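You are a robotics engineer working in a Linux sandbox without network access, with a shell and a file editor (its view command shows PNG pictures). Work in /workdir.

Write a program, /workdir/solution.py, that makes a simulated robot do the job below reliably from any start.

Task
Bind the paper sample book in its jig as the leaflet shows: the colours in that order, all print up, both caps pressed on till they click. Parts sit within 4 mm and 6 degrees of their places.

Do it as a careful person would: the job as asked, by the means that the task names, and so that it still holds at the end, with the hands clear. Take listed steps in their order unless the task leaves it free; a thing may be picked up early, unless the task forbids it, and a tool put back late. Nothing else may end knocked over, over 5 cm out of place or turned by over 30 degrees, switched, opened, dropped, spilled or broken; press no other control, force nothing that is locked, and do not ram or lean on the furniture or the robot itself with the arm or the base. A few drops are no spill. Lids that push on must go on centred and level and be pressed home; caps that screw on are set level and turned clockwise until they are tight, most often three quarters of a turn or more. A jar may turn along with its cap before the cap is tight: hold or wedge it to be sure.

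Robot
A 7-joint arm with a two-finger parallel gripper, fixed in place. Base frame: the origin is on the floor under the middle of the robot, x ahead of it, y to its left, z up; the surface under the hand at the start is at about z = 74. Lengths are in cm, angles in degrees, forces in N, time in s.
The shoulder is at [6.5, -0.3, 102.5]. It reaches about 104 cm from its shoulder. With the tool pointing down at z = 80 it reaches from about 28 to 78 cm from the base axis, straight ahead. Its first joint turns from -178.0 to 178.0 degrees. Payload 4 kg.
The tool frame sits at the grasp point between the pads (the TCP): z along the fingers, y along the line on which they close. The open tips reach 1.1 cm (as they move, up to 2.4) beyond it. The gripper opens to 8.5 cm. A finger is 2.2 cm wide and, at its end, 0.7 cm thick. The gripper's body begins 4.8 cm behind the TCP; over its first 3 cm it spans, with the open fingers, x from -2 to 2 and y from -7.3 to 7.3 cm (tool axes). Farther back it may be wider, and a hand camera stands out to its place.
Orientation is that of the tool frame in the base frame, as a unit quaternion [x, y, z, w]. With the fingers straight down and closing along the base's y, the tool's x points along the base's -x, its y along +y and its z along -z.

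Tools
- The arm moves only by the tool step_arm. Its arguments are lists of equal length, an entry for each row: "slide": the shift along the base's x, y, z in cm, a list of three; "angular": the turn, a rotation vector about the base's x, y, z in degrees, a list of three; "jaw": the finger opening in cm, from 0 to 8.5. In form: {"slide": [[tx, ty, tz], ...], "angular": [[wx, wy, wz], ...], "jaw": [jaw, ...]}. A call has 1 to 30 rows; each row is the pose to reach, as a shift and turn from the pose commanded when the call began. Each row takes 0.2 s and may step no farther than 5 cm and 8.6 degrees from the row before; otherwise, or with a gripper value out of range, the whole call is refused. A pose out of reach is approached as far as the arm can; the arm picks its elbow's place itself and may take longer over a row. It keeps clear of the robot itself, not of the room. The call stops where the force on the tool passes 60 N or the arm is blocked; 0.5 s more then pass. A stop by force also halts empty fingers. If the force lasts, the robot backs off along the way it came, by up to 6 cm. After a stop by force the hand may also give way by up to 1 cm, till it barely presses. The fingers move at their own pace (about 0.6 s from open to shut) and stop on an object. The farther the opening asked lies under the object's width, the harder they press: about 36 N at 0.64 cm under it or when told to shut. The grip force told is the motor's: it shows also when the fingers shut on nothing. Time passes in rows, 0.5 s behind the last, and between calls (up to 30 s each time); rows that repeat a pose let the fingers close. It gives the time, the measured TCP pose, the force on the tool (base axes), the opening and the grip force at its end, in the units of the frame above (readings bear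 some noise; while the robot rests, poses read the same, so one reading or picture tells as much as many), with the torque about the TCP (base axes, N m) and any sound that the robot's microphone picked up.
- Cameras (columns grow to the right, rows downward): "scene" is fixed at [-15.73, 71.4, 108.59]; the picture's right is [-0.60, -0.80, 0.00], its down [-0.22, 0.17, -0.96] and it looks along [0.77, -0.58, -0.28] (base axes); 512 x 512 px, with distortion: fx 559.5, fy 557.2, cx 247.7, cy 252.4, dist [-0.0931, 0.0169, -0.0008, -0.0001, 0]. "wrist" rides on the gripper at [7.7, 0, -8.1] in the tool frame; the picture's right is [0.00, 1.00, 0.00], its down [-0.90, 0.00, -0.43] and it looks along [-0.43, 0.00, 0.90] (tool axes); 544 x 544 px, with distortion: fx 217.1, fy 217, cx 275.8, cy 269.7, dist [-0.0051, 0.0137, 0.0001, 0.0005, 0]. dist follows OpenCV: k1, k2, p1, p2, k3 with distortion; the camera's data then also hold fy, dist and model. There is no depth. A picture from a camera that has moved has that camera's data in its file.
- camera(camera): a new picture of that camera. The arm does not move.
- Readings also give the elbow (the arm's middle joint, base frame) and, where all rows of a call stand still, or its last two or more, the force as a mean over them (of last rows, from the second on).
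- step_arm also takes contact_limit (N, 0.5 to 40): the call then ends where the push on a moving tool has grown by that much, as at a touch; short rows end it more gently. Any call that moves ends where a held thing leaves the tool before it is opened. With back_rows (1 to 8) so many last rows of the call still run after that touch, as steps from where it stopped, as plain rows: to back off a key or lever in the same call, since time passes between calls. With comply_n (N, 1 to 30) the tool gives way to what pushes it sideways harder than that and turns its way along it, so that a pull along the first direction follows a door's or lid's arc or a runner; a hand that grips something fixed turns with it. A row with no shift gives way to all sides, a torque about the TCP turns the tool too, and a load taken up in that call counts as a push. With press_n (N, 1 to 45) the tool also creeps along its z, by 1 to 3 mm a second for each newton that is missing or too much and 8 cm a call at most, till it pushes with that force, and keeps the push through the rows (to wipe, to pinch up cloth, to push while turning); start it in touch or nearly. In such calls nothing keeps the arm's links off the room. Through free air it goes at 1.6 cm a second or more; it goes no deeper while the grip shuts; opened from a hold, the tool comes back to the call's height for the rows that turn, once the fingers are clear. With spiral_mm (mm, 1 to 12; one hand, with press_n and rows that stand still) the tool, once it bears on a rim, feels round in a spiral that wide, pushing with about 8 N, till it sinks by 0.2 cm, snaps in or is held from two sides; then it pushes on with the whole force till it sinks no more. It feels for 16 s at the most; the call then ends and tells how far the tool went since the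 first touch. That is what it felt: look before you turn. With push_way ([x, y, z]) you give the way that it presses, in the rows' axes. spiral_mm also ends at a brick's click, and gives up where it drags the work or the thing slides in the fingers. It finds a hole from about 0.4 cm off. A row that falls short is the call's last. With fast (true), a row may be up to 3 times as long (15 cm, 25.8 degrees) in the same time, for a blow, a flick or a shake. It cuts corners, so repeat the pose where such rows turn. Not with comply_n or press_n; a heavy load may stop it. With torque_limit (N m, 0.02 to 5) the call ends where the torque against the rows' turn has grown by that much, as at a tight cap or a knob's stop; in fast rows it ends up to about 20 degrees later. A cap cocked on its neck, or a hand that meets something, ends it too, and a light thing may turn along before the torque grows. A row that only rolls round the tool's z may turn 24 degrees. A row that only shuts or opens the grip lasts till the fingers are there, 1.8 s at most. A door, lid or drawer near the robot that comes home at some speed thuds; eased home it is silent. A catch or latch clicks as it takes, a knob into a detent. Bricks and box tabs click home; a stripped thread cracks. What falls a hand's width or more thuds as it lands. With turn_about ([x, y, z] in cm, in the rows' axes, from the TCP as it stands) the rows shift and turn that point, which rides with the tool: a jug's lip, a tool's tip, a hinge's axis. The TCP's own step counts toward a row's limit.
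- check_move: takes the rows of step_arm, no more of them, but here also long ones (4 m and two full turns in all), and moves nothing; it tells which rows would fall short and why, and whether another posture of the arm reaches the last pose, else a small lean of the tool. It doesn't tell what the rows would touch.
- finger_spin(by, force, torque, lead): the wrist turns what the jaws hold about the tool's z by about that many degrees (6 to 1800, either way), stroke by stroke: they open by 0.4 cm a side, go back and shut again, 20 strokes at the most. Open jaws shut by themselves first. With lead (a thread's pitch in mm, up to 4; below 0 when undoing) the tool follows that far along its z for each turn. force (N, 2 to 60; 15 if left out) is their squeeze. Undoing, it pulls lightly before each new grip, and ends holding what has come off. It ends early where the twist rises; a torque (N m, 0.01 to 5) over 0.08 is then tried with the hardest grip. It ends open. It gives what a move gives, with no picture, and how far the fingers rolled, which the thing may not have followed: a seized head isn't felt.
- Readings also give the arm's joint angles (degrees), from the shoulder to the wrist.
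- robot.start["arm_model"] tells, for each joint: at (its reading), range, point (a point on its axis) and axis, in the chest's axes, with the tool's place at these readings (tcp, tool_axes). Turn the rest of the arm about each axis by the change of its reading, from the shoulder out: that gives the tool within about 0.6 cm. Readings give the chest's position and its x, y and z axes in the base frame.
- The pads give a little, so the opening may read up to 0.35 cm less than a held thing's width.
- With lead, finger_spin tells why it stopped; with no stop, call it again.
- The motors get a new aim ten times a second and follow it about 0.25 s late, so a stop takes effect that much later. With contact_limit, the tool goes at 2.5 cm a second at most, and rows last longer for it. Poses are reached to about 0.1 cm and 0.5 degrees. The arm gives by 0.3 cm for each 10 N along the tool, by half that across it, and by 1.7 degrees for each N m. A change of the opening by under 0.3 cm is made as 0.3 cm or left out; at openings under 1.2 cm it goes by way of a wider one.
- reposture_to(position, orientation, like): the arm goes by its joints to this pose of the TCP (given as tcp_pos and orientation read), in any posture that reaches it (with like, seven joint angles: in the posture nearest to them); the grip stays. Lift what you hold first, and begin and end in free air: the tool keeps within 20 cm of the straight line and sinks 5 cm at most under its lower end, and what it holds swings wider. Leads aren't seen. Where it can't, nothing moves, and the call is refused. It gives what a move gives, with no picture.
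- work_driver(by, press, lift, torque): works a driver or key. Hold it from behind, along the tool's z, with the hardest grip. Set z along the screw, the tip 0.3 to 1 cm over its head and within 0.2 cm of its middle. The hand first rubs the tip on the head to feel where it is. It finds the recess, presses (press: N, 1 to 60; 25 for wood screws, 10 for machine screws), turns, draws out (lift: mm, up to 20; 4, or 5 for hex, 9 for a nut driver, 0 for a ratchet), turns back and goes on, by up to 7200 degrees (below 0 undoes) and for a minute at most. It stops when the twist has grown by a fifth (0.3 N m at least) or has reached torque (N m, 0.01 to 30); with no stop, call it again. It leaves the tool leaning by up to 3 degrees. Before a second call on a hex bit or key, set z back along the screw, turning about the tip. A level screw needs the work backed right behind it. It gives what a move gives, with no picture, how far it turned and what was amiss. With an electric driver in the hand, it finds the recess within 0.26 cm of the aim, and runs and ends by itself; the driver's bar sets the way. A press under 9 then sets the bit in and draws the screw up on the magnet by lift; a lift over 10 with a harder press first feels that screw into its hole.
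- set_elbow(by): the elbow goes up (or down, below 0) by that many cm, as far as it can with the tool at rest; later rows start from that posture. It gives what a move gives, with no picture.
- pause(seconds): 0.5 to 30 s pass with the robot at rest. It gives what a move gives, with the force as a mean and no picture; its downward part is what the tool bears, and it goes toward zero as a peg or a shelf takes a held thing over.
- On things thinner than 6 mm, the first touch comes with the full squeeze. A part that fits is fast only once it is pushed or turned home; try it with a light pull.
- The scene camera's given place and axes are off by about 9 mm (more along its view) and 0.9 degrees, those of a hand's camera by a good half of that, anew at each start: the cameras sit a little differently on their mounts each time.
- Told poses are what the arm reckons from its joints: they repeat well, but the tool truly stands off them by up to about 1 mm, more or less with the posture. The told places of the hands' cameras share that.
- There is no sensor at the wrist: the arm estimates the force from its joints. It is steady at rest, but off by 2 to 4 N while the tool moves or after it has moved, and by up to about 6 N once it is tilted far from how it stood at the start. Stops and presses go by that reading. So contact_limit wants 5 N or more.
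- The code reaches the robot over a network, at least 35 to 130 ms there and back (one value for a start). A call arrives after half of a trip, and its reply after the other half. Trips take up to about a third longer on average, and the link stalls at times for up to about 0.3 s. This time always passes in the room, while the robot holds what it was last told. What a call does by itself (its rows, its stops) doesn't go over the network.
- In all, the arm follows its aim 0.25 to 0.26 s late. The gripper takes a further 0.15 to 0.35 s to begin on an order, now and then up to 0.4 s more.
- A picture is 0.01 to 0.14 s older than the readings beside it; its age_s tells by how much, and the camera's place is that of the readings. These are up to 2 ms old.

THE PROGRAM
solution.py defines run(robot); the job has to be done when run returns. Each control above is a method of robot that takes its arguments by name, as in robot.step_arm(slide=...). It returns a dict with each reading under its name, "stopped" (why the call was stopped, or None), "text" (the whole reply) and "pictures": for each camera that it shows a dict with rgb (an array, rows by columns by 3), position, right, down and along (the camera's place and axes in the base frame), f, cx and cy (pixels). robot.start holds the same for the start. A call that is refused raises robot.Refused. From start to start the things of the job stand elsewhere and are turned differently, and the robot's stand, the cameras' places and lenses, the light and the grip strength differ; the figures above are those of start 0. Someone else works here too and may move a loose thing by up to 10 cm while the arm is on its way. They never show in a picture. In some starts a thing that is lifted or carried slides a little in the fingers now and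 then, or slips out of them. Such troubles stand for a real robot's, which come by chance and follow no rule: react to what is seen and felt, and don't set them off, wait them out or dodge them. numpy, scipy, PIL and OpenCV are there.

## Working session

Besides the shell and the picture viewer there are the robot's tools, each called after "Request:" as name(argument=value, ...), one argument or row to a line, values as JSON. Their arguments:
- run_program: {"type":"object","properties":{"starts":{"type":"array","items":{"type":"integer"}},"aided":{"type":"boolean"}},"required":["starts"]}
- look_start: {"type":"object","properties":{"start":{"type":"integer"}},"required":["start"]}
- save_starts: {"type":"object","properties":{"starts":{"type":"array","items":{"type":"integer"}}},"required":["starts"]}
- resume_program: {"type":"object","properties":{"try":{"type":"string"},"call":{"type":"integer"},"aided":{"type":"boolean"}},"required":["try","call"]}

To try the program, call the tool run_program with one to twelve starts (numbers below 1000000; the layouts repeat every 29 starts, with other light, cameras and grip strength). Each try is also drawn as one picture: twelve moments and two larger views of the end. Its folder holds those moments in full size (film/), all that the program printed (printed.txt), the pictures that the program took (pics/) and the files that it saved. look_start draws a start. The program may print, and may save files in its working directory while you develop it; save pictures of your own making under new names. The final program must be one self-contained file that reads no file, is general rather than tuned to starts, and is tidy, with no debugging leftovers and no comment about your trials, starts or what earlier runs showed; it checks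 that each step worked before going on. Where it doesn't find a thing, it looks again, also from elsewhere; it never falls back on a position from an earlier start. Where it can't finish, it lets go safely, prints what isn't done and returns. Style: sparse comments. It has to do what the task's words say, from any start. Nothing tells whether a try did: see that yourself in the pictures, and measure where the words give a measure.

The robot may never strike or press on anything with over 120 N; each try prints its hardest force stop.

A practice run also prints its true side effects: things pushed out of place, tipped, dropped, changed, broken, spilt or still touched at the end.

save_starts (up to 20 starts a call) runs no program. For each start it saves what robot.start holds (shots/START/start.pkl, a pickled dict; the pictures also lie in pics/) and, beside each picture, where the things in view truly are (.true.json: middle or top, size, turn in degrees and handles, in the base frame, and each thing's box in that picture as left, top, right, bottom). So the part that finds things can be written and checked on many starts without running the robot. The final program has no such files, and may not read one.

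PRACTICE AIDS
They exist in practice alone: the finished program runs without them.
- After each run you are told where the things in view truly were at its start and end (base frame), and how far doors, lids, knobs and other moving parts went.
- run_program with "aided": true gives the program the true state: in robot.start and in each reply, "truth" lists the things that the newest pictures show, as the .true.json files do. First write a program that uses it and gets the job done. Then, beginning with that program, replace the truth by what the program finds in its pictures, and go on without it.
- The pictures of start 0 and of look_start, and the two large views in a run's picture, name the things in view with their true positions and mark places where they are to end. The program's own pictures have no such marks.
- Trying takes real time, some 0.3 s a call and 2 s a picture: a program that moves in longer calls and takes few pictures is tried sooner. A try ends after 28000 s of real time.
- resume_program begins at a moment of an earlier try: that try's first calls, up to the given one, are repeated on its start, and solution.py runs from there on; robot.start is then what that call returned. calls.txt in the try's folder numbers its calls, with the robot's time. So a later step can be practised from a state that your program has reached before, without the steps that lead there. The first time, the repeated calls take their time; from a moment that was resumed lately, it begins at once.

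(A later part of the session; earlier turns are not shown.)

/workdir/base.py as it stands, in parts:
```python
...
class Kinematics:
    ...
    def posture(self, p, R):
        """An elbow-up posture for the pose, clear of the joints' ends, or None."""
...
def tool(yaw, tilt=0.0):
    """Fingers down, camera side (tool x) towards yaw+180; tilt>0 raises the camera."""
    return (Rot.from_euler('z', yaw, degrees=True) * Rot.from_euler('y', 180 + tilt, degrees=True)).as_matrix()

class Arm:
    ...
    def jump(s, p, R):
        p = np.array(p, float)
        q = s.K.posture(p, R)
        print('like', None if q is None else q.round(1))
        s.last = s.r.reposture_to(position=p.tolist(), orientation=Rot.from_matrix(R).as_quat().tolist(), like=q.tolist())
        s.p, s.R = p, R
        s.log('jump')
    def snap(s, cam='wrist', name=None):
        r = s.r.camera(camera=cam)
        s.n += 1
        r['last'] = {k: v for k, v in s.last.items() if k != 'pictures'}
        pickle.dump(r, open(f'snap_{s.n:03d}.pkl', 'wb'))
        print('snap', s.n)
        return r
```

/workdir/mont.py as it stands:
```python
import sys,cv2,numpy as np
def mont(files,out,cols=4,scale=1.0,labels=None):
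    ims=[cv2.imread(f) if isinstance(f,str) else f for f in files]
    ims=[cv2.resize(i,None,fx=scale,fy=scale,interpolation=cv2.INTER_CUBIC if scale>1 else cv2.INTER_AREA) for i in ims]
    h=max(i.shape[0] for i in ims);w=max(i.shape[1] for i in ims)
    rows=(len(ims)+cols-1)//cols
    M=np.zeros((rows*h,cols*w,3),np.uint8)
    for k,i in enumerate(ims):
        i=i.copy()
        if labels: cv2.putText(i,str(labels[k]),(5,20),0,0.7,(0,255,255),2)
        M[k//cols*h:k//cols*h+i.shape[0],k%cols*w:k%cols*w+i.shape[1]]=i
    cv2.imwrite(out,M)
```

Request:
run_program(
  starts=[3],
  aided=true,
)

```text
start 3: the program ran to its end; ended at 75 s after 62 calls; force stops 0; side effects: none; picture: runs/005_start3/film.png
truly, at the start (base frame, cm): binding jig middle [58.2, 32.5, 76.3], turned 40.0 degrees; grey punched board middle [37.5, 32.6, 76.0], turned -45.0 degrees; purple sample pad middle [81.7, 1.8, 76.2], turned -45.0 degrees; blue sample pad middle [39.7, 57.3, 76.2], turned -45.0 degrees; green sample pad middle [77.1, 19.9, 76.2], turned -45.0 degrees; yellow sample pad middle [26.2, 43.9, 76.2], turned -45.0 degrees; orange sample pad middle [70.4, 13.2, 76.2], turned -45.0 degrees; red sample pad middle [44.3, 39.3, 76.2], turned -45.0 degrees; pink sample pad middle [88.5, 8.6, 76.2], turned -45.0 degrees; white sample pad middle [33.0, 50.6, 76.2], turned -45.0 degrees; black title board middle [51.0, 46.0, 76.0], turned -45.0 degrees; brass binding post middle [62.3, 7.1, 79.0], turned -45.0 degrees; brass binding post middle [66.5, 2.9, 79.0], turned -45.0 degrees; brass post cap middle [74.7, 29.8, 75.8], turned 155.0 degrees; brass post cap middle [54.1, 14.8, 75.8], turned -93.0 degrees; sample book board middle [57.3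, 26.2, 74.9], turned -45.0 degrees
truly, at the end (base frame, cm): binding jig middle [58.2, 32.5, 76.3], turned 40.0 degrees; grey punched board middle [37.5, 32.6, 76.0], turned -45.0 degrees; purple sample pad middle [81.7, 1.8, 76.2], turned -45.0 degrees; blue sample pad middle [39.7, 57.3, 76.2], turned -45.0 degrees; green sample pad middle [77.1, 19.9, 76.2], turned -45.0 degrees; yellow sample pad middle [26.2, 43.9, 76.2], turned -45.0 degrees; orange sample pad middle [70.4, 13.2, 76.2], turned -45.0 degrees; red sample pad middle [44.3, 39.3, 76.2], turned -45.0 degrees; pink sample pad middle [88.5, 8.6, 76.2], turned -45.0 degrees; white sample pad middle [33.0, 50.6, 76.2], turned -45.0 degrees; black title board middle [51.0, 46.0, 76.0], turned -45.0 degrees; brass binding post middle [62.3, 7.1, 79.0], turned -45.0 degrees; brass binding post middle [66.5, 2.9, 79.0], turned -45.0 degrees; brass post cap middle [74.7, 29.8, 75.8], turned 155.0 degrees; brass post cap middle [54.1, 14.8, 75.8], turned -93.0 degrees; sample book board middle [57.3, 26.2, 74.9], turned -45.0 degrees
61.9 [48.16, 20.87, 77.62] err [0. 0. 0.] [0. 0. 0.] F [-1.4, -1.3, 2.2] M [0.27, -0.09, 0.17] w 2.52 0.0 q [25.7, 42.0, -0.7, 101.1, 0.8, 36.8, 18.2] None ['mean force: [-1.38, -1.34, 2.17]']
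go 62.9 [48.11, 20.83, 78.98] err [ 0.01  0.03 -0.02] [0. 0. 0.] F [-1.1, -2.0, -1.2] M [0.19, -0.1, -0.04] w 2.52 0.0 q [25.6, 40.5, -0.8, 100.9, 0.8, 38.6, 18.2] None []
go 64.6 [48.11, 20.83, 78.98] err [ 0.01  0.03 -0.02] [0. 0. 0.] F [-1.1, -2.0, -1.1] M [0.19, -0.11, -0.04] w 1.66 0.0 q [25.6, 40.5, -0.8, 100.9, 0.8, 38.6, 18.2] None ['mean force: [-1.13, -1.99, -1.16]']
go 66.7 [48.08, 20.76, 77.67] err [-0.02 -0.04  2.17] [-0.04  0.11  0.  ] F [-2.1, -0.5, 1.3] M [0.02, -0.27, 0.05] w 1.66 0.0 q [25.6, 41.9, -0.8, 101.4, 0.9, 36.7, 18.1] stopped in row 8: the force on the tool changed by as much as was asked; the commanded pose now lies on the row's line, as far along as the tool got ["stopped in row 8: the force on the tool changed by as much as was asked; the commanded pose now lies on the row's line, as far along as the tool got"]
pause 67.8 [48.09, 20.77, 77.67] err [0.01 0.01 0.  ] [ 0.04 -0.11 -0.  ] F [-1.9, -0.4, 0.8] M [0.03, -0.25, 0.06] w 1.66 0.1 q [25.6, 41.9, -0.8, 101.4, 0.9, 36.7, 18.1] None ['mean force: [-1.9, -0.37, 0.86]']
go 68.8 [48.06, 20.85, 79.01] err [-0.04  0.05  0.01] [ 0.04 -0.11 -0.  ] F [-0.2, -1.7, -0.2] M [0.27, 0.03, 0.04] w 1.66 0.1 q [25.6, 40.4, -0.9, 100.9, 0.9, 38.5, 18.0] None []
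go 70.7 [48.06, 20.85, 79.01] err [-0.04  0.05  0.01] [ 0.04 -0.11 -0.  ] F [-0.2, -1.7, -0.3] M [0.28, 0.04, 0.03] w 0.0 26.7 q [25.6, 40.4, -0.9, 100.9, 0.9, 38.5, 18.0] None ['mean force: [-0.19, -1.7, -0.3]']
go 72.9 [48.09, 20.84, 77.64] err [-0.01  0.04  2.14] [ 0.04 -0.11 -0.  ] F [0.9, -2.6, 0.7] M [0.23, 0.16, -0.06] w 0.0 26.7 q [25.6, 42.0, -0.9, 101.3, 1.0, 36.7, 18.0] stopped in row 8: the force on the tool changed by as much as was asked; the commanded pose now lies on the row's line, as far along as the tool got ["stopped in row 8: the force on the tool changed by as much as was asked; the commanded pose now lies on the row's line, as far along as the tool got"]
pause 74.0 [48.11, 20.85, 77.64] err [0.02 0.01 0.  ] [0. 0. 0.] F [1.0, -2.6, 0.2] M [0.24, 0.16, -0.07] w 0.0 26.6 q [25.6, 42.0, -0.9, 101.3, 1.0, 36.6, 18.0] None ['mean force: [0.97, -2.58, 0.21]']
go 74.9 [48.13, 20.76, 78.98] err [ 0.03 -0.04 -0.02] [0. 0. 0.] F [0.3, -0.9, -1.3] M [0.18, -0.05, 0.04] w 0.0 27.2 q [25.4, 40.5, -1.0, 100.9, 1.0, 38.5, 18.0] None []
```

```bash
cd /workdir; cut -c1-210 runs/005_start3/printed.txt | grep -v "^snap"; python3 -c "
from mont import *
import glob
F=sorted(glob.glob('runs/005_start3/pics/*.png'))[2:]
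mont(F,'v/a.png',4,0.9,list(range(1,20)))
"
```

```text
like [45.6 34.9  0.  66.3  0.  78.9 89.4]
jump 2.6 [44.32, 39.3, 99.99] err [ 0.02  0.   -0.01] [ 0.11 -0.04 -0.03] F [-1.5, -0.5, 0.8] M [0.0, -0.15, 0.05] w 8.53 0.1 q [45.9, 34.8, 0.7, 66.4, -0.5, 78.7, 89.8] None []
go 4.0 [44.3, 39.32, 88.01] err [0.   0.02 0.01] [0.15 0.06 0.08] F [-1.1, -0.9, 0.0] M [0.09, -0.09, -0.05] w 8.53 0.1 q [45.2, 40.8, -0.6, 78.6, 0.4, 60.6, 89.2] None []
go 5.3 [44.29, 39.29, 81.02] err [-0.01 -0.01  0.02] [0.15 0.06 0.08] F [-1.5, -1.5, -0.4] M [0.1, -0.14, 0.02] w 8.53 0.0 q [44.8, 46.2, -1.2, 82.6, 1.0, 51.1, 88.8] None []
go 7.1 [44.29, 39.28, 81.01] err [-0.01 -0.02  0.01] [0.15 0.06 0.08] F [-1.4, -1.7, -0.3] M [0.13, -0.12, 0.02] w 5.62 0.1 q [44.8, 46.2, -1.2, 82.7, 1.0, 51.1, 88.8] None ['mean force: [-1.44, -1.6, -0.34]']
go 9.1 [44.29, 39.28, 81.01] err [-0.01 -0.02  0.01] [0.15 0.06 0.08] F [-1.4, -1.6, -0.4] M [0.12, -0.12, 0.02] w 0.0 29.7 q [44.8, 46.2, -1.2, 82.7, 1.0, 51.1, 88.8] None ['mean force: [-1.42, -1.6, -0.38]']
go 10.7 [44.28, 39.3, 92.03] err [-0.02  0.    0.03] [ 0.06 -0.15 -0.03] F [-0.7, 0.3, 1.1] M [-0.04, -0.05, 0.04] w 8.53 0.0 q [45.2, 38.1, -0.9, 75.5, 0.7, 66.2, 88.9] None []
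like [31.  39.6  0.  72.8  0.  67.6  9. ]
jump 15.5 [53.87, 28.81, 92.01] err [ 0.04 -0.03  0.01] [ 0.15 -0.07  0.13] F [-0.7, 0.1, 0.4] M [0.04, 0.01, 0.06] w 8.53 0.0 q [31.3, 39.5, 0.7, 72.9, -0.6, 67.5, 9.6] None []
go 16.9 [53.79, 28.79, 80.97] err [-0.04 -0.05 -0.03] [0.11 0.04 0.13] F [-1.0, 0.5, -0.5] M [-0.02, -0.2, 0.06] w 8.53 0.2 q [31.1, 47.2, 0.3, 80.4, -0.4, 52.4, 9.6] None []
go 18.1 [50.77, 26.24, 80.51] err [-0.   -0.03  0.01] [ 0.15 -0.07  0.13] F [0.2, -0.8, -1.0] M [0.14, 0.15, 0.05] w 8.53 0.1 q [30.2, 43.5, 0.1, 89.8, -0.2, 46.6, 10.1] None []
go 19.1 [47.93, 23.89, 80.57] err [-0.   -0.05  0.07] [ 0.19 -0.18  0.13] F [-1.1, 0.7, 0.1] M [-0.13, -0.21, -0.02] w 8.53 0.0 q [29.3, 39.9, -0.2, 97.7, 0.0, 42.2, 10.7] None []
go 20.7 [53.75, 28.81, 92.03] err [-0.08 -0.03  0.03] [0.11 0.04 0.24] F [-1.1, -0.2, -0.8] M [-0.02, -0.11, -0.09] w 8.53 0.2 q [30.8, 39.4, -0.2, 73.1, 0.0, 67.5, 9.2] None []
like [ 7.1 39.3  0.  67.5  0.  73.2 37.9]
jump 23.0 [62.29, 7.05, 94.96] err [-0.01 -0.05 -0.04] [ 0.   -0.    0.03] F [-0.9, -0.2, 0.5] M [-0.1, 0.01, 0.12] w 8.53 0.0 q [6.3, 39.4, -1.3, 67.5, 0.8, 73.2, 37.4] None []
go 24.4 [62.25, 7.14, 86.04] err [-0.05  0.04  0.04] [ 0.   -0.    0.03] F [-0.1, 0.2, 0.3] M [-0.02, 0.05, 0.06] w 8.53 0.1 q [7.2, 44.4, 0.1, 75.3, -0.1, 60.4, 37.9] None []
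go 25.6 [59.28, 4.14, 82.04] err [-0.02  0.04  0.04] [ 0.   -0.    0.03] F [-0.6, -1.0, 0.8] M [0.24, -0.19, 0.01] w 8.53 0.1 q [4.2, 43.7, -0.2, 85.5, 0.2, 50.7, 40.5] None []
go 26.8 [56.27, 1.07, 80.06] err [-0.03 -0.03  0.06] [ 0.   -0.    0.03] F [-2.0, -0.3, 0.1] M [-0.01, -0.25, 0.13] w 8.53 0.1 q [0.7, 42.4, -0.6, 93.4, 0.6, 44.1, 43.4] None []
go 28.2 [56.27, 1.1, 90.03] err [-0.03  0.    0.03] [ 0.   -0.    0.03] F [-0.5, -1.5, -1.0] M [0.2, 0.02, 0.16] w 8.53 0.1 q [0.5, 33.9, -1.1, 87.6, 0.7, 58.5, 43.2] None []
go 29.8 [54.04, 14.83, 90.0] err [-0.06  0.03  0.  ] [-0.04  0.11  0.03] F [-0.5, -0.3, 0.3] M [-0.05, -0.09, 0.1] w 8.53 0.1 q [15.8, 34.1, -2.0, 87.5, 1.4, 58.5, 26.8] None []
go 31.2 [54.12, 14.78, 77.97] err [ 0.02 -0.02 -0.03] [ 0.   -0.    0.03] F [-0.7, -0.6, -0.5] M [0.02, -0.07, 0.04] w 8.53 0.0 q [16.6, 44.6, -0.5, 93.9, 0.6, 41.5, 27.6] None []
go 33.1 [48.09, 20.79, 78.99] err [-0.01 -0.01 -0.01] [ 0.   -0.    0.03] F [-0.8, -0.6, -0.6] M [0.23, 0.03, -0.06] w 8.53 0.0 q [26.0, 40.5, -0.1, 100.9, 0.1, 38.7, 18.8] None ['mean force: [-1.06, -0.55, -0.
go 36.3 [48.09, 20.78, 76.33] err [-0.01 -0.02  0.83] [ 0.   -0.    0.03] F [-2.0, 0.5, 0.6] M [-0.06, -0.19, 0.03] w 8.53 0.8 q [26.1, 43.4, -0.1, 101.6, 0.2, 35.0, 18.6] stopped in row 13: the force on the to
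pause 37.4 [48.1, 20.78, 76.33] err [0.01 0.   0.  ] [0. 0. 0.] F [-1.9, 0.4, 0.1] M [-0.06, -0.19, 0.02] w 8.53 0.1 q [26.0, 43.4, -0.2, 101.6, 0.2, 35.0, 18.7] None ['mean force: [-1.89, 0.43, 0.16]']
go 38.3 [48.08, 20.8, 78.99] err [-0.02  0.   -0.01] [0. 0. 0.] F [-1.3, -1.0, 0.3] M [0.19, -0.07, 0.08] w 8.53 0.1 q [25.9, 40.5, -0.3, 100.9, 0.3, 38.6, 18.6] None []
go 40.1 [48.09, 20.8, 79.0] err [-0.01  0.    0.  ] [0. 0. 0.] F [-1.2, -1.0, 0.3] M [0.2, -0.06, 0.08] w 7.06 0.0 q [25.9, 40.5, -0.3, 100.9, 0.3, 38.6, 18.6] None ['mean force: [-1.2, -0.9, 0.24]']
go 42.9 [48.1, 20.82, 76.87] err [0.   0.02 1.37] [-0.11 -0.04 -0.  ] F [-1.4, 0.0, 0.9] M [0.0, -0.08, 0.08] w 7.06 0.3 q [26.0, 42.9, -0.3, 101.4, 0.4, 35.7, 18.4] stopped in row 11: the force on the tool cha
pause 44.0 [48.11, 20.82, 76.87] err [0.01 0.   0.  ] [0.11 0.04 0.  ] F [-1.5, 0.0, 0.3] M [-0.02, -0.1, 0.09] w 7.06 0.5 q [26.0, 42.8, -0.3, 101.4, 0.4, 35.7, 18.5] None ['mean force: [-1.48, 0.01, 0.36]']
go 44.9 [48.07, 20.8, 78.96] err [-0.03  0.   -0.04] [0.11 0.04 0.  ] F [-0.3, 0.8, -0.3] M [-0.11, -0.05, -0.06] w 7.06 0.0 q [25.8, 40.5, -0.5, 100.9, 0.4, 38.6, 18.5] None []
go 46.7 [48.08, 20.79, 78.97] err [-0.02 -0.01 -0.03] [0.11 0.04 0.  ] F [-0.2, 0.8, -0.3] M [-0.11, -0.04, -0.04] w 5.65 0.0 q [25.8, 40.5, -0.4, 100.9, 0.4, 38.6, 18.5] None ['mean force: [-0.21, 0.79, -0.35]
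go 49.0 [48.11, 20.8, 77.22] err [0.01 0.   1.72] [0.11 0.04 0.  ] F [-1.2, -0.2, 0.6] M [0.01, 0.07, 0.13] w 5.65 0.0 q [25.8, 42.5, -0.4, 101.3, 0.5, 36.2, 18.4] stopped in row 9: the force on the tool change
pause 50.1 [48.12, 20.8, 77.22] err [0.01 0.   0.  ] [0. 0. 0.] F [-0.8, -0.3, 0.1] M [0.04, 0.08, 0.15] w 5.65 0.0 q [25.8, 42.5, -0.5, 101.3, 0.5, 36.2, 18.4] None ['mean force: [-0.85, -0.22, 0.11]']
go 51.0 [48.1, 20.79, 79.05] err [ 0.   -0.01  0.05] [ 0.04 -0.11 -0.  ] F [-0.2, -0.9, -1.0] M [0.22, -0.05, -0.02] w 5.65 0.1 q [25.7, 40.4, -0.6, 100.9, 0.6, 38.6, 18.4] None []
go 52.8 [48.12, 20.8, 79.0] err [0.02 0.   0.  ] [ 0.04 -0.11 -0.  ] F [0.2, 0.5, -0.1] M [-0.02, 0.11, 0.08] w 4.03 0.0 q [25.7, 40.5, -0.6, 100.9, 0.6, 38.6, 18.4] None ['mean force: [0.08, 0.23, -0.16]']
go 55.0 [48.06, 20.74, 77.49] err [-0.04 -0.06  1.99] [0. 0. 0.] F [-0.8, -1.4, 1.8] M [0.24, -0.13, 0.11] w 4.03 0.1 q [25.7, 42.1, -0.6, 101.4, 0.7, 36.5, 18.3] stopped in row 8: the force on the tool changed
pause 56.1 [48.06, 20.74, 77.49] err [0. 0. 0.] [0. 0. 0.] F [-0.7, -1.4, 1.1] M [0.24, -0.11, 0.12] w 4.03 0.0 q [25.7, 42.1, -0.6, 101.4, 0.7, 36.4, 18.3] None ['mean force: [-0.7, -1.42, 1.18]']
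go 57.0 [48.16, 20.86, 79.01] err [0.06 0.06 0.01] [ 0.04 -0.11 -0.  ] F [-0.7, 0.0, -0.7] M [0.04, -0.07, -0.01] w 4.03 0.0 q [25.7, 40.5, -0.7, 100.7, 0.7, 38.7, 18.2] None []
go 58.8 [48.15, 20.85, 79.01] err [0.05 0.05 0.01] [ 0.04 -0.11 -0.  ] F [-0.7, 0.0, -0.5] M [0.03, -0.08, -0.02] w 2.52 0.0 q [25.7, 40.5, -0.7, 100.7, 0.7, 38.7, 18.2] None ['mean force: [-0.74, 0.0, -0.54]']
go 60.9 [48.16, 20.87, 77.62] err [0.06 0.07 2.12] [ 0.04 -0.11 -0.  ] F [-1.4, -1.4, 2.5] M [0.27, -0.11, 0.17] w 2.52 0.0 q [25.7, 42.0, -0.7, 101.1, 0.8, 36.8, 18.1] stopped in row 8: the force on the tool c
pause 61.9 [48.16, 20.87, 77.62] err [0. 0. 0.] [0. 0. 0.] F [-1.4, -1.3, 2.2] M [0.27, -0.09, 0.17] w 2.52 0.0 q [25.7, 42.0, -0.7, 101.1, 0.8, 36.8, 18.2] None ['mean force: [-1.38, -1.34, 2.17]']
go 62.9 [48.11, 20.83, 78.98] err [ 0.01  0.03 -0.02] [0. 0. 0.] F [-1.1, -2.0, -1.2] M [0.19, -0.1, -0.04] w 2.52 0.0 q [25.6, 40.5, -0.8, 100.9, 0.8, 38.6, 18.2] None []
go 64.6 [48.11, 20.83, 78.98] err [ 0.01  0.03 -0.02] [0. 0. 0.] F [-1.1, -2.0, -1.1] M [0.19, -0.11, -0.04] w 1.66 0.0 q [25.6, 40.5, -0.8, 100.9, 0.8, 38.6, 18.2] None ['mean force: [-1.13, -1.99, -1.16]']
go 66.7 [48.08, 20.76, 77.67] err [-0.02 -0.04  2.17] [-0.04  0.11  0.  ] F [-2.1, -0.5, 1.3] M [0.02, -0.27, 0.05] w 1.66 0.0 q [25.6, 41.9, -0.8, 101.4, 0.9, 36.7, 18.1] stopped in row 8: the force on the too
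pause 67.8 [48.09, 20.77, 77.67] err [0.01 0.01 0.  ] [ 0.04 -0.11 -0.  ] F [-1.9, -0.4, 0.8] M [0.03, -0.25, 0.06] w 1.66 0.1 q [25.6, 41.9, -0.8, 101.4, 0.9, 36.7, 18.1] None ['mean force: [-1.9, -0.37, 0.86]
go 68.8 [48.06, 20.85, 79.01] err [-0.04  0.05  0.01] [ 0.04 -0.11 -0.  ] F [-0.2, -1.7, -0.2] M [0.27, 0.03, 0.04] w 1.66 0.1 q [25.6, 40.4, -0.9, 100.9, 0.9, 38.5, 18.0] None []
go 70.7 [48.06, 20.85, 79.01] err [-0.04  0.05  0.01] [ 0.04 -0.11 -0.  ] F [-0.2, -1.7, -0.3] M [0.28, 0.04, 0.03] w 0.0 26.7 q [25.6, 40.4, -0.9, 100.9, 0.9, 38.5, 18.0] None ['mean force: [-0.19, -1.7, -0.3]
go 72.9 [48.09, 20.84, 77.64] err [-0.01  0.04  2.14] [ 0.04 -0.11 -0.  ] F [0.9, -2.6, 0.7] M [0.23, 0.16, -0.06] w 0.0 26.7 q [25.6, 42.0, -0.9, 101.3, 1.0, 36.7, 18.0] stopped in row 8: the force on the tool
pause 74.0 [48.11, 20.85, 77.64] err [0.02 0.01 0.  ] [0. 0. 0.] F [1.0, -2.6, 0.2] M [0.24, 0.16, -0.07] w 0.0 26.6 q [25.6, 42.0, -0.9, 101.3, 1.0, 36.6, 18.0] None ['mean force: [0.97, -2.58, 0.21]']
go 74.9 [48.13, 20.76, 78.98] err [ 0.03 -0.04 -0.02] [0. 0. 0.] F [0.3, -0.9, -1.3] M [0.18, -0.05, 0.04] w 0.0 27.2 q [25.4, 40.5, -1.0, 100.9, 1.0, 38.5, 18.0] None []
```

View /workdir/v/a.png

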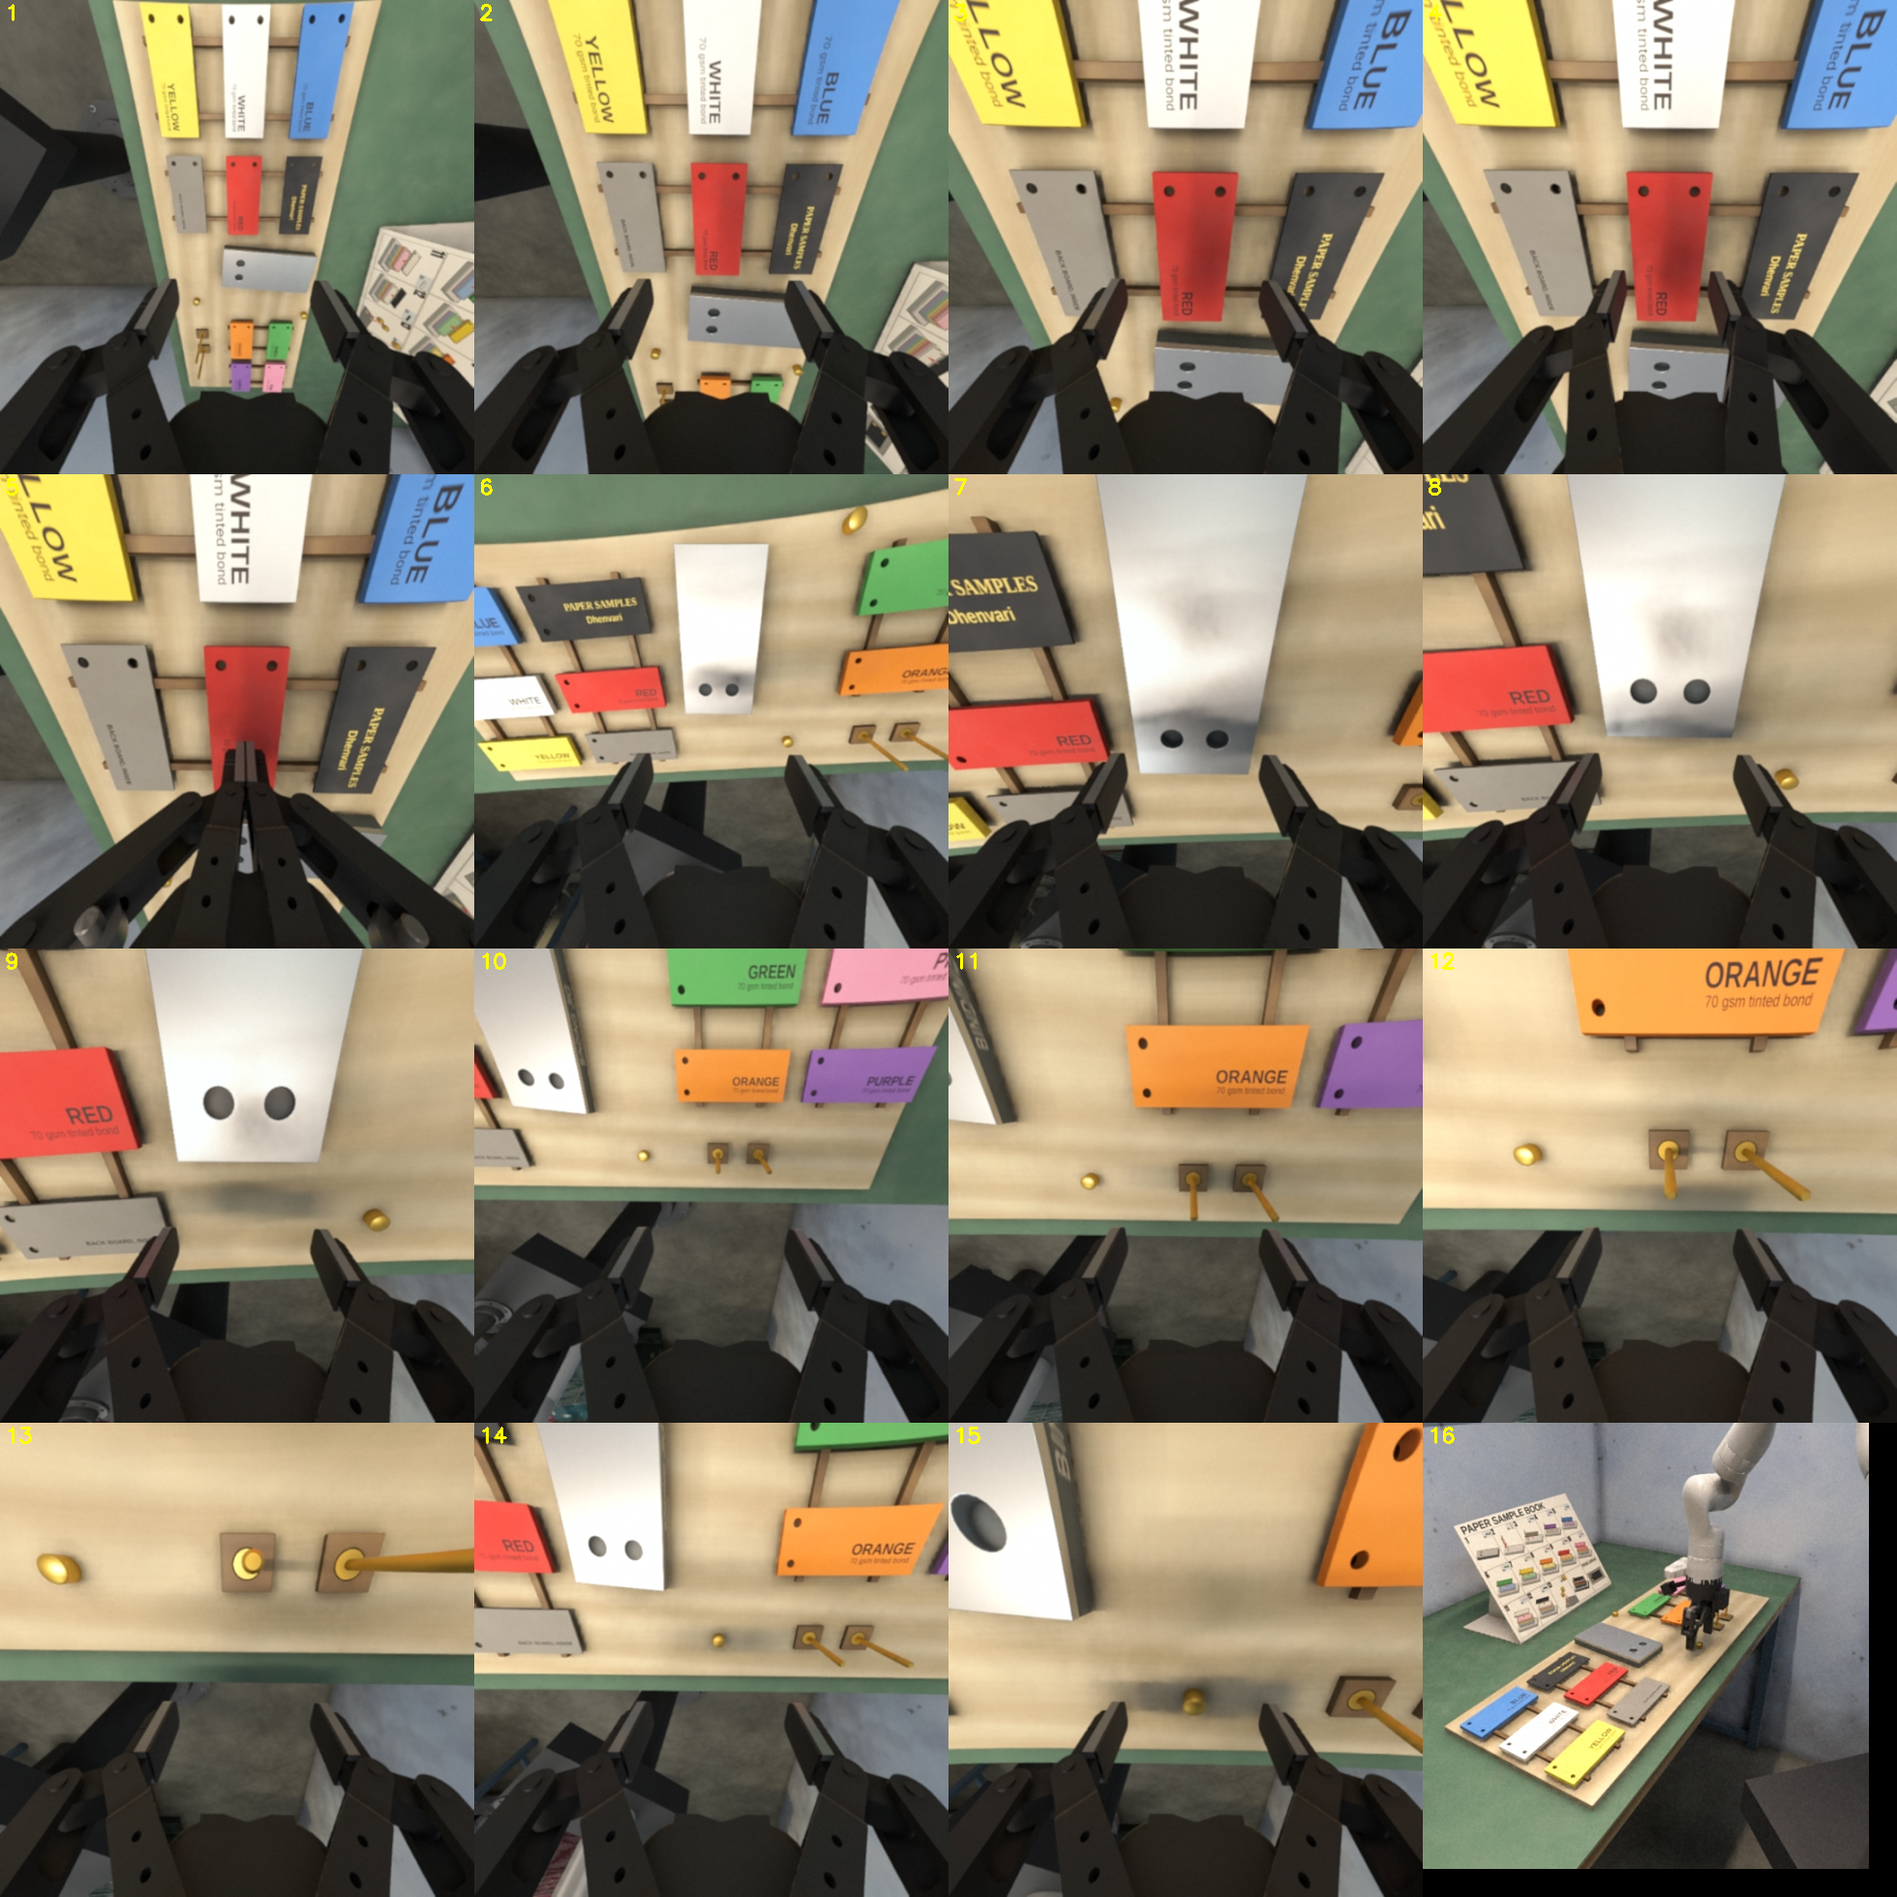

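```bash
cd /workdir; cat > cam.py <<'E'
import numpy as np, cv2, pickle
from scipy.spatial.transform import Rotation as Rot
class View:
    def __init__(s, pic):
        s.rgb = pic['rgb']; s.p = np.array(pic['position'], float)
        s.R = Rot.from_matrix(np.array([pic['right'], pic['down'], pic['along']], float).T).as_matrix()
        s.K = np.array([[pic['f'], 0, pic['cx']], [0, pic.get('fy', pic['f']), pic['cy']], [0, 0, 1]]); s.d = np.array(pic['dist'], float)
    def project(s, P):
        P = np.asarray(P, float); c = (P - s.p) @ s.R
        x, y = c[..., 0] / c[..., 2], c[..., 1] / c[..., 2]; r2 = x * x + y * y; k1, k2, p1, p2, k3 = s.d
        g = 1 + r2 * (k1 + r2 * (k2 + r2 * k3))
        return np.stack([s.K[0, 0] * (x * g + 2 * p1 * x * y + p2 * (r2 + 2 * x * x)) + s.K[0, 2], s.K[1, 1] * (y * g + p1 * (r2 + 2 * y * y) + 2 * p2 * x * y) + s.K[1, 2]], -1)
    def ray(s, uv):
        uv = np.asarray(uv, float); n = cv2.undistortPoints(uv.reshape(-1, 1, 2), s.K, s.d).reshape(uv.shape)
        return np.concatenate([n, np.ones(n.shape[:-1] + (1,))], -1) @ s.R.T
    def plane(s, uv, z):
        d = s.ray(uv); return s.p + d * ((z - s.p[2]) / d[..., 2:])
    def top(s, c, yaw, z, w, h, res):
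        a = np.radians(yaw); ex = np.array([np.cos(a), np.sin(a), 0]); ey = np.array([np.sin(a), -np.cos(a), 0])
        X, Y = np.meshgrid((np.arange(int(w * res)) - w * res / 2) / res, (np.arange(int(h * res)) - h * res / 2) / res)
        uv = s.project(np.r_[c[:2], z] + X[..., None] * ex + Y[..., None] * ey).astype(np.float32)
        return cv2.remap(s.rgb, uv[..., 0], uv[..., 1], cv2.INTER_CUBIC)
def load(f): return View(pickle.load(open(f, 'rb'))['pictures']['wrist'])
E
python3 -c "
from mont import *
from cam import *
L=lambda n:load(f'runs/005_start3/snap_{n:03d}.pkl')
def crop(n,u,v,r): return cv2.resize(L(n).rgb[v-r:v+r,u-r:u+r,::-1],(400,400),interpolation=cv2.INTER_CUBIC)
ims=[crop(12,284,250,50),crop(13,283,160,40),crop(13,66,168,35),crop(15,280,318,25),crop(9,285,178,60),crop(3,282,220,55),crop(11,280,285,35),crop(12,122,236,25)]
mont(ims,'v/a.png',4)
"
```

```text
(no output)
```

View /workdir/v/a.png

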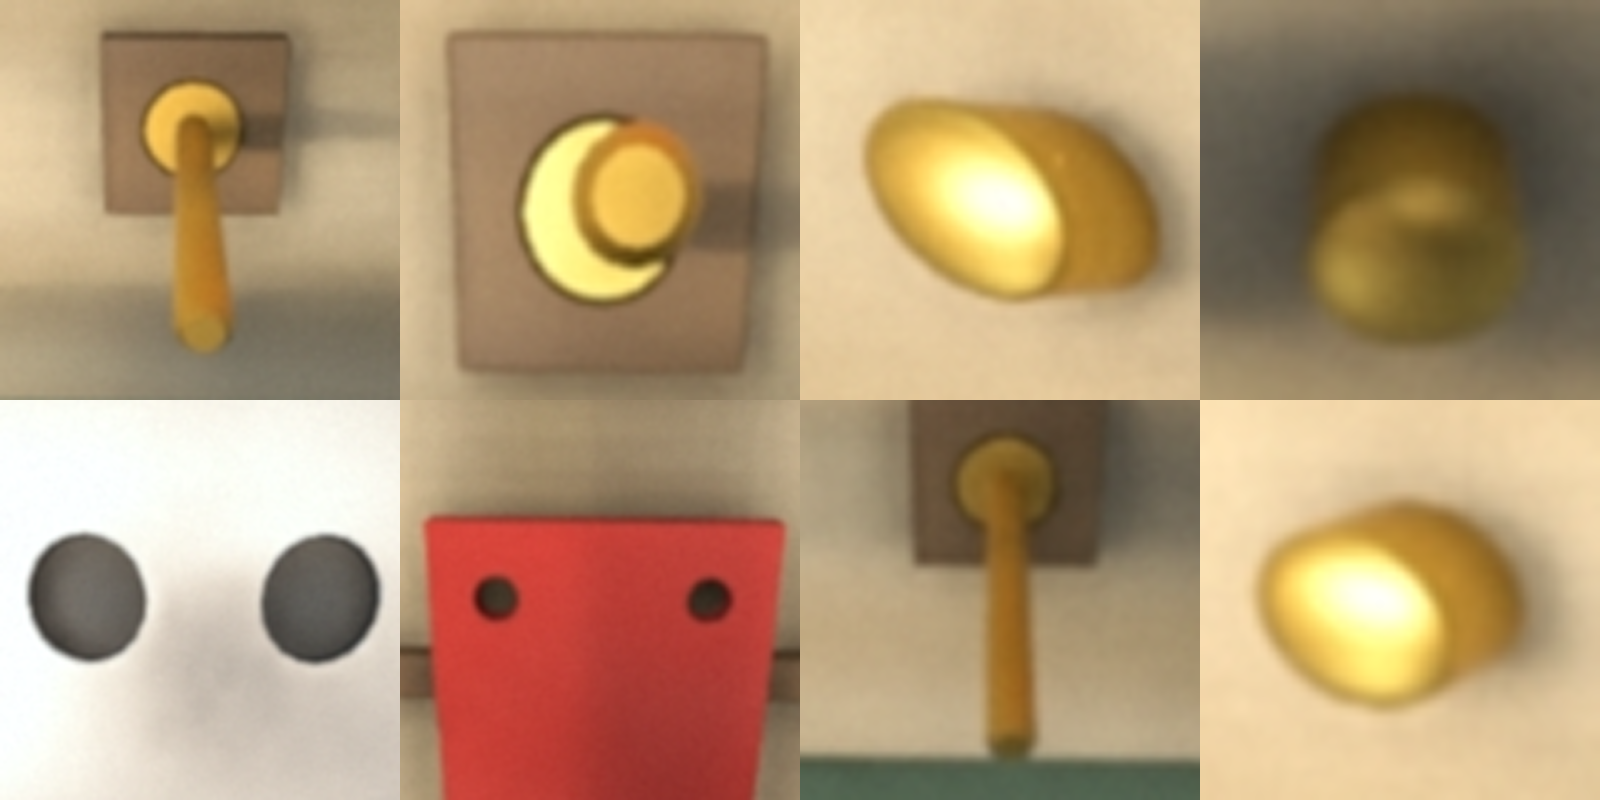

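```bash
cd /workdir; cat >> cam.py <<'E'
from scipy.ndimage import map_coordinates, gaussian_filter1d
from scipy.optimize import least_squares
def sample(view, P):
    uv = view.project(P).astype(np.float32)
    sh = uv.shape[:-1]; uv = uv.reshape(-1, 2)
    return np.stack([map_coordinates(view.rgb[..., c].astype(np.float32), [uv[:, 1], uv[:, 0]], order=1, mode='nearest') for c in range(3)], -1).reshape(sh + (3,))
def fit_circle(view, c, r, span=0.25):
    c = np.array(c, float); a = np.arange(32) * np.pi / 16; D = np.c_[np.cos(a), np.sin(a), 0 * a]
    for it in range(4):
        t = np.linspace(-span, span, 41)
        S = sample(view, c + D[:, None] * (r + t)[None, :, None]).sum(-1)
        G = gaussian_filter1d(S, 2.5, axis=1, order=1, mode='nearest')
        G = np.maximum(G - 0.6 * G.max(1, keepdims=True), 0) + 1e-9
        e = (G * t).sum(1) / G.sum(1)
        A = np.c_[D[:, :2], np.ones(32)]; w = np.ones(32)
        for _ in range(4):
            x = np.linalg.lstsq(A * w[:, None], e * w, rcond=None)[0]; res = e - A @ x; w = 1 / np.sqrt(1 + (res / 0.02) ** 2)
        c[:2] += x[:2]
    return c, r + x[2], np.median(np.abs(res))
def find_dark(view, c, r, search=0.9):
    res = 20; im = view.top(c, 0, c[2], 2 * (search + 2 * r), 2 * (search + 2 * r), res).astype(np.float32).sum(-1)
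    d = cv2.GaussianBlur(im, (0, 0), r * res * 0.6) - cv2.GaussianBlur(im, (0, 0), r * res * 1.2)
    m = int(2 * r * res); d = d[m:-m, m:-m]; y, x = np.unravel_index(d.argmin(), d.shape)
    return np.array([c[0] + (x + m - im.shape[1] / 2) / res, c[1] - (y + m - im.shape[0] / 2) / res, c[2]])
E
cat > ba.py <<'E'
from cam import *
import json,sys,glob
run=sys.argv[1]; s=int(sys.argv[2])
T={}
for c in ('scene','wrist'):
    for t in json.load(open(f'shots/{s}/pics/000_{c}.true.json'))['things']: T[t['name']]=t
pts=[];rad=[]
for n,t in T.items():
    a=np.radians(t['yaw']);u=np.array([np.cos(a),np.sin(a),0]);v=np.array([-u[1],u[0],0])
    if 'pad' in n or 'punched' in n:
        for k in (-1,1): pts.append(np.r_[t['centre'][:2],t['foot_top_z'][1]]-5.5*u+k*1.75*v);rad.append(.37)
    if 'jig' in n:
        for k in (-1,1): pts.append(np.r_[t['centre'][:2],t['foot_top_z'][1]]-5.5*u+k*1.75*v);rad.append(.87)
pts=np.array(pts)
V=[load(f) for f in sorted(glob.glob(run+'/snap_*.pkl')) if 'wrist' in pickle.load(open(f,'rb'))['pictures']]
obs=[]
for i,v in enumerate(V):
    for j,P in enumerate(pts):
        c=(P-v.p)@v.R
        if c[2]<3 or np.linalg.norm(c)>36 or np.hypot(c[0],c[1])/c[2]>1.3: continue
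        uv=v.project(P)
        if not(25<uv[0]<520 and 15<uv[1]<300): continue
        q=find_dark(v,P,rad[j]); q,r,e=fit_circle(v,q,rad[j])
        if e<0.02 and abs(r-rad[j])<.1: obs.append((i,j,v.project(q),r,np.linalg.norm(c)))
print(len(obs)); 
for R0 in (.37,.87): print('radii',[(round(o[4]),round(o[3],3)) for o in sorted(obs,key=lambda o:o[4]) if rad[o[1]]==R0][:12])
used=sorted({o[1] for o in obs})
import copy
def res(x,intr):
    dR=Rot.from_rotvec(x[3:6]).as_matrix();P=pts+x[12:].reshape(-1,3);out=[]
    W=[]
    for v in V:
        w=copy.copy(v);w.p=v.p+v.R@x[:3];w.R=v.R@dR
        if intr:
            w.K=v.K+np.array([[x[6],0,x[7]],[0,x[6],x[8]],[0,0,0]]);w.d=v.d+np.r_[x[9:11]*.01,0,0,0]
        W.append(w)
    for i,j,uv,r,d in obs: out+=list(W[i].project(P[j])-uv)
    return np.r_[out,x[12:]*.3,x[6:12]*.01]
for intr in (0,1):
    r=least_squares(res,np.zeros(12+3*len(pts)),args=(intr,),loss='soft_l1',f_scale=.3)
    e=r.fun[:2*len(obs)].reshape(-1,2)
    print('rms',e.std(0),np.median(abs(e)),'t',r.x[:3].round(3),'rot',np.degrees(r.x[3:6]).round(2),r.x[6:11].round(2))
    for i in range(len(V)):
        m=[k for k,o in enumerate(obs) if o[0]==i]
        if m: print(i+1,len(m),e[m].mean(0).round(2),e[m].std(0).round(2),end=' | ')
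    P=pts+r.x[12:].reshape(-1,3);print()
    for j in used:
        if j%2==0 and j+1 in used: print(j,sum(o[1]==j for o in obs),((P[j]+P[j+1]-pts[j]-pts[j+1])/2).round(2),np.linalg.norm(P[j]-P[j+1]).round(3))
E
python3 ba.py runs/005_start3 3
```

```text
55
radii [(12, np.float64(0.36)), (13, np.float64(0.352)), (13, np.float64(0.352)), (13, np.float64(0.353)), (13, np.float64(0.353)), (13, np.float64(0.352)), (13, np.float64(0.35)), (15, np.float64(0.349)), (15, np.float64(0.327)), (15, np.float64(0.327)), (15, np.float64(0.329)), (17, np.float64(0.341))]
radii [(11, np.float64(0.852)), (11, np.float64(0.856)), (12, np.float64(0.836)), (12, np.float64(0.837)), (14, np.float64(0.82)), (14, np.float64(0.82)), (22, np.float64(0.827)), (24, np.float64(0.823)), (24, np.float64(0.824)), (24, np.float64(0.824)), (32, np.float64(0.82)), (35, np.float64(0.813))]
rms [0.18227291 0.12806915] 0.055035104442765714 t [-0.212 -0.591 -0.337] rot [-0.38 -0.4  -0.51] [ 0. -0.  0.  0. -0.]
1 7 [0.06 0.  ] [0.05 0.06] | 2 4 [0.12 0.13] [0.18 0.04] | 3 4 [ 0.   -0.09] [0.01 0.02] | 4 4 [-0.05 -0.01] [0.05 0.02] | 5 4 [-0.05  0.02] [0.06 0.03] | 6 8 [0.06 0.  ] [0.1 0.1] | 7 2 [-0.07 -0.5 ] [0.12 0.02] | 8 2 [0.31 0.07] [0.05 0.02] | 9 2 [-0.16  0.03] [0.05 0.  ] | 10 8 [-0.15 -0.03] [0.28 0.04] | 11 4 [-0.07  0.05] [0.07 0.04] | 12 1 [ 0.07 -0.16] [0. 0.] | 14 4 [0.22 0.16] [0.17 0.04] | 15 1 [-0.18 -0.  ] [0. 0.] | 
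0 6 [-0.07 -0.17 -0.07] 3.409
2 5 [ 0.03 -0.04 -0.07] 3.431
4 2 [-0.12 -0.01  0.18] 3.371
8 2 [-0.02 -0.12 -0.02] 3.396
12 6 [-0.04 -0.14 -0.04] 3.408
14 6 [-0.03 -0.    0.03] 3.39
18 1 [-0.01  0.01  0.  ] 3.388
rms [0.11678242 0.09261356] 0.0462700038734738 t [-0.238 -0.635 -0.272] rot [-0.25 -0.51 -0.59] [-0.59 -0.75 -0.82  0.16 -0.22]
1 7 [ 0.02 -0.02] [0.04 0.07] | 2 4 [0.09 0.09] [0.15 0.04] | 3 4 [ 0.01 -0.08] [0.03 0.02] | 4 4 [-0.04  0.  ] [0.04 0.02] | 5 4 [-0.04  0.03] [0.05 0.03] | 6 8 [-0.02 -0.03] [0.03 0.07] | 7 2 [-0.23 -0.17] [0.13 0.06] | 8 2 [0.26 0.25] [0.05 0.01] | 9 2 [-0.06 -0.1 ] [0.06 0.06] | 10 8 [-0.04 -0.02] [0.06 0.05] | 11 4 [-0.1   0.02] [0.13 0.03] | 12 1 [0.13 0.05] [0. 0.] | 14 4 [0.15 0.1 ] [0.05 0.09] | 15 1 [ 0.   -0.06] [0. 0.] | 
0 6 [-0.06 -0.14 -0.05] 3.393
2 5 [ 0.01 -0.05 -0.09] 3.437
4 2 [-0.08 -0.01  0.08] 3.389
8 2 [-0.01 -0.07 -0.01] 3.399
12 6 [-0.04 -0.1  -0.06] 3.408
14 6 [-0.05  0.    0.03] 3.382
18 1 [-0.07  0.04  0.03] 3.392
```

```bash
cd /workdir; cat base.py > solution.py; cat >> solution.py <<'E'

def run(robot):
    a = Arm(robot)
    a.log = lambda w: None
    T = {t['name']: np.array(t['centre']) for t in robot.start['truth']}
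    CAM = np.array([7.7, 0, -8.1])
    for az in (58, 27, -4):
        c = np.array([6 + 54 * np.cos(np.radians(az)), 54 * np.sin(np.radians(az)), 114])
        R = tool(az + 180, 22)
        a.jump(c - R @ CAM, R); a.snap()
    C = T['red sample pad'] + [-3.9, 3.9, 0.4]
    az = np.degrees(np.arctan2(C[1], C[0] - 6))
    for dy, tilt, h, ahead in ((0, 0, 18, 3), (0, 35, 20, 0), (0, -25, 16, 12), (70, 0, 18, 3), (140, 0, 18, 3), (140, 0, 32, 3), (90, 30, 20, 0), (-90, 30, 20, 0), (-70, 0, 18, 3), (-140, 0, 18, 3), (0, 0, 30, 12), (0, 0, 18, -6)):
        R = tool(az + 180 + dy, tilt); f = np.array([np.cos(np.radians(az + 180 + dy)), np.sin(np.radians(az + 180 + dy)), 0])
        c = C + [0, 0, h] - ahead * f
        if a.K.posture(c - R @ CAM, R) is None: continue
        a.jump(c - R @ CAM, R); a.snap()
E
```

```text
(no output)
```

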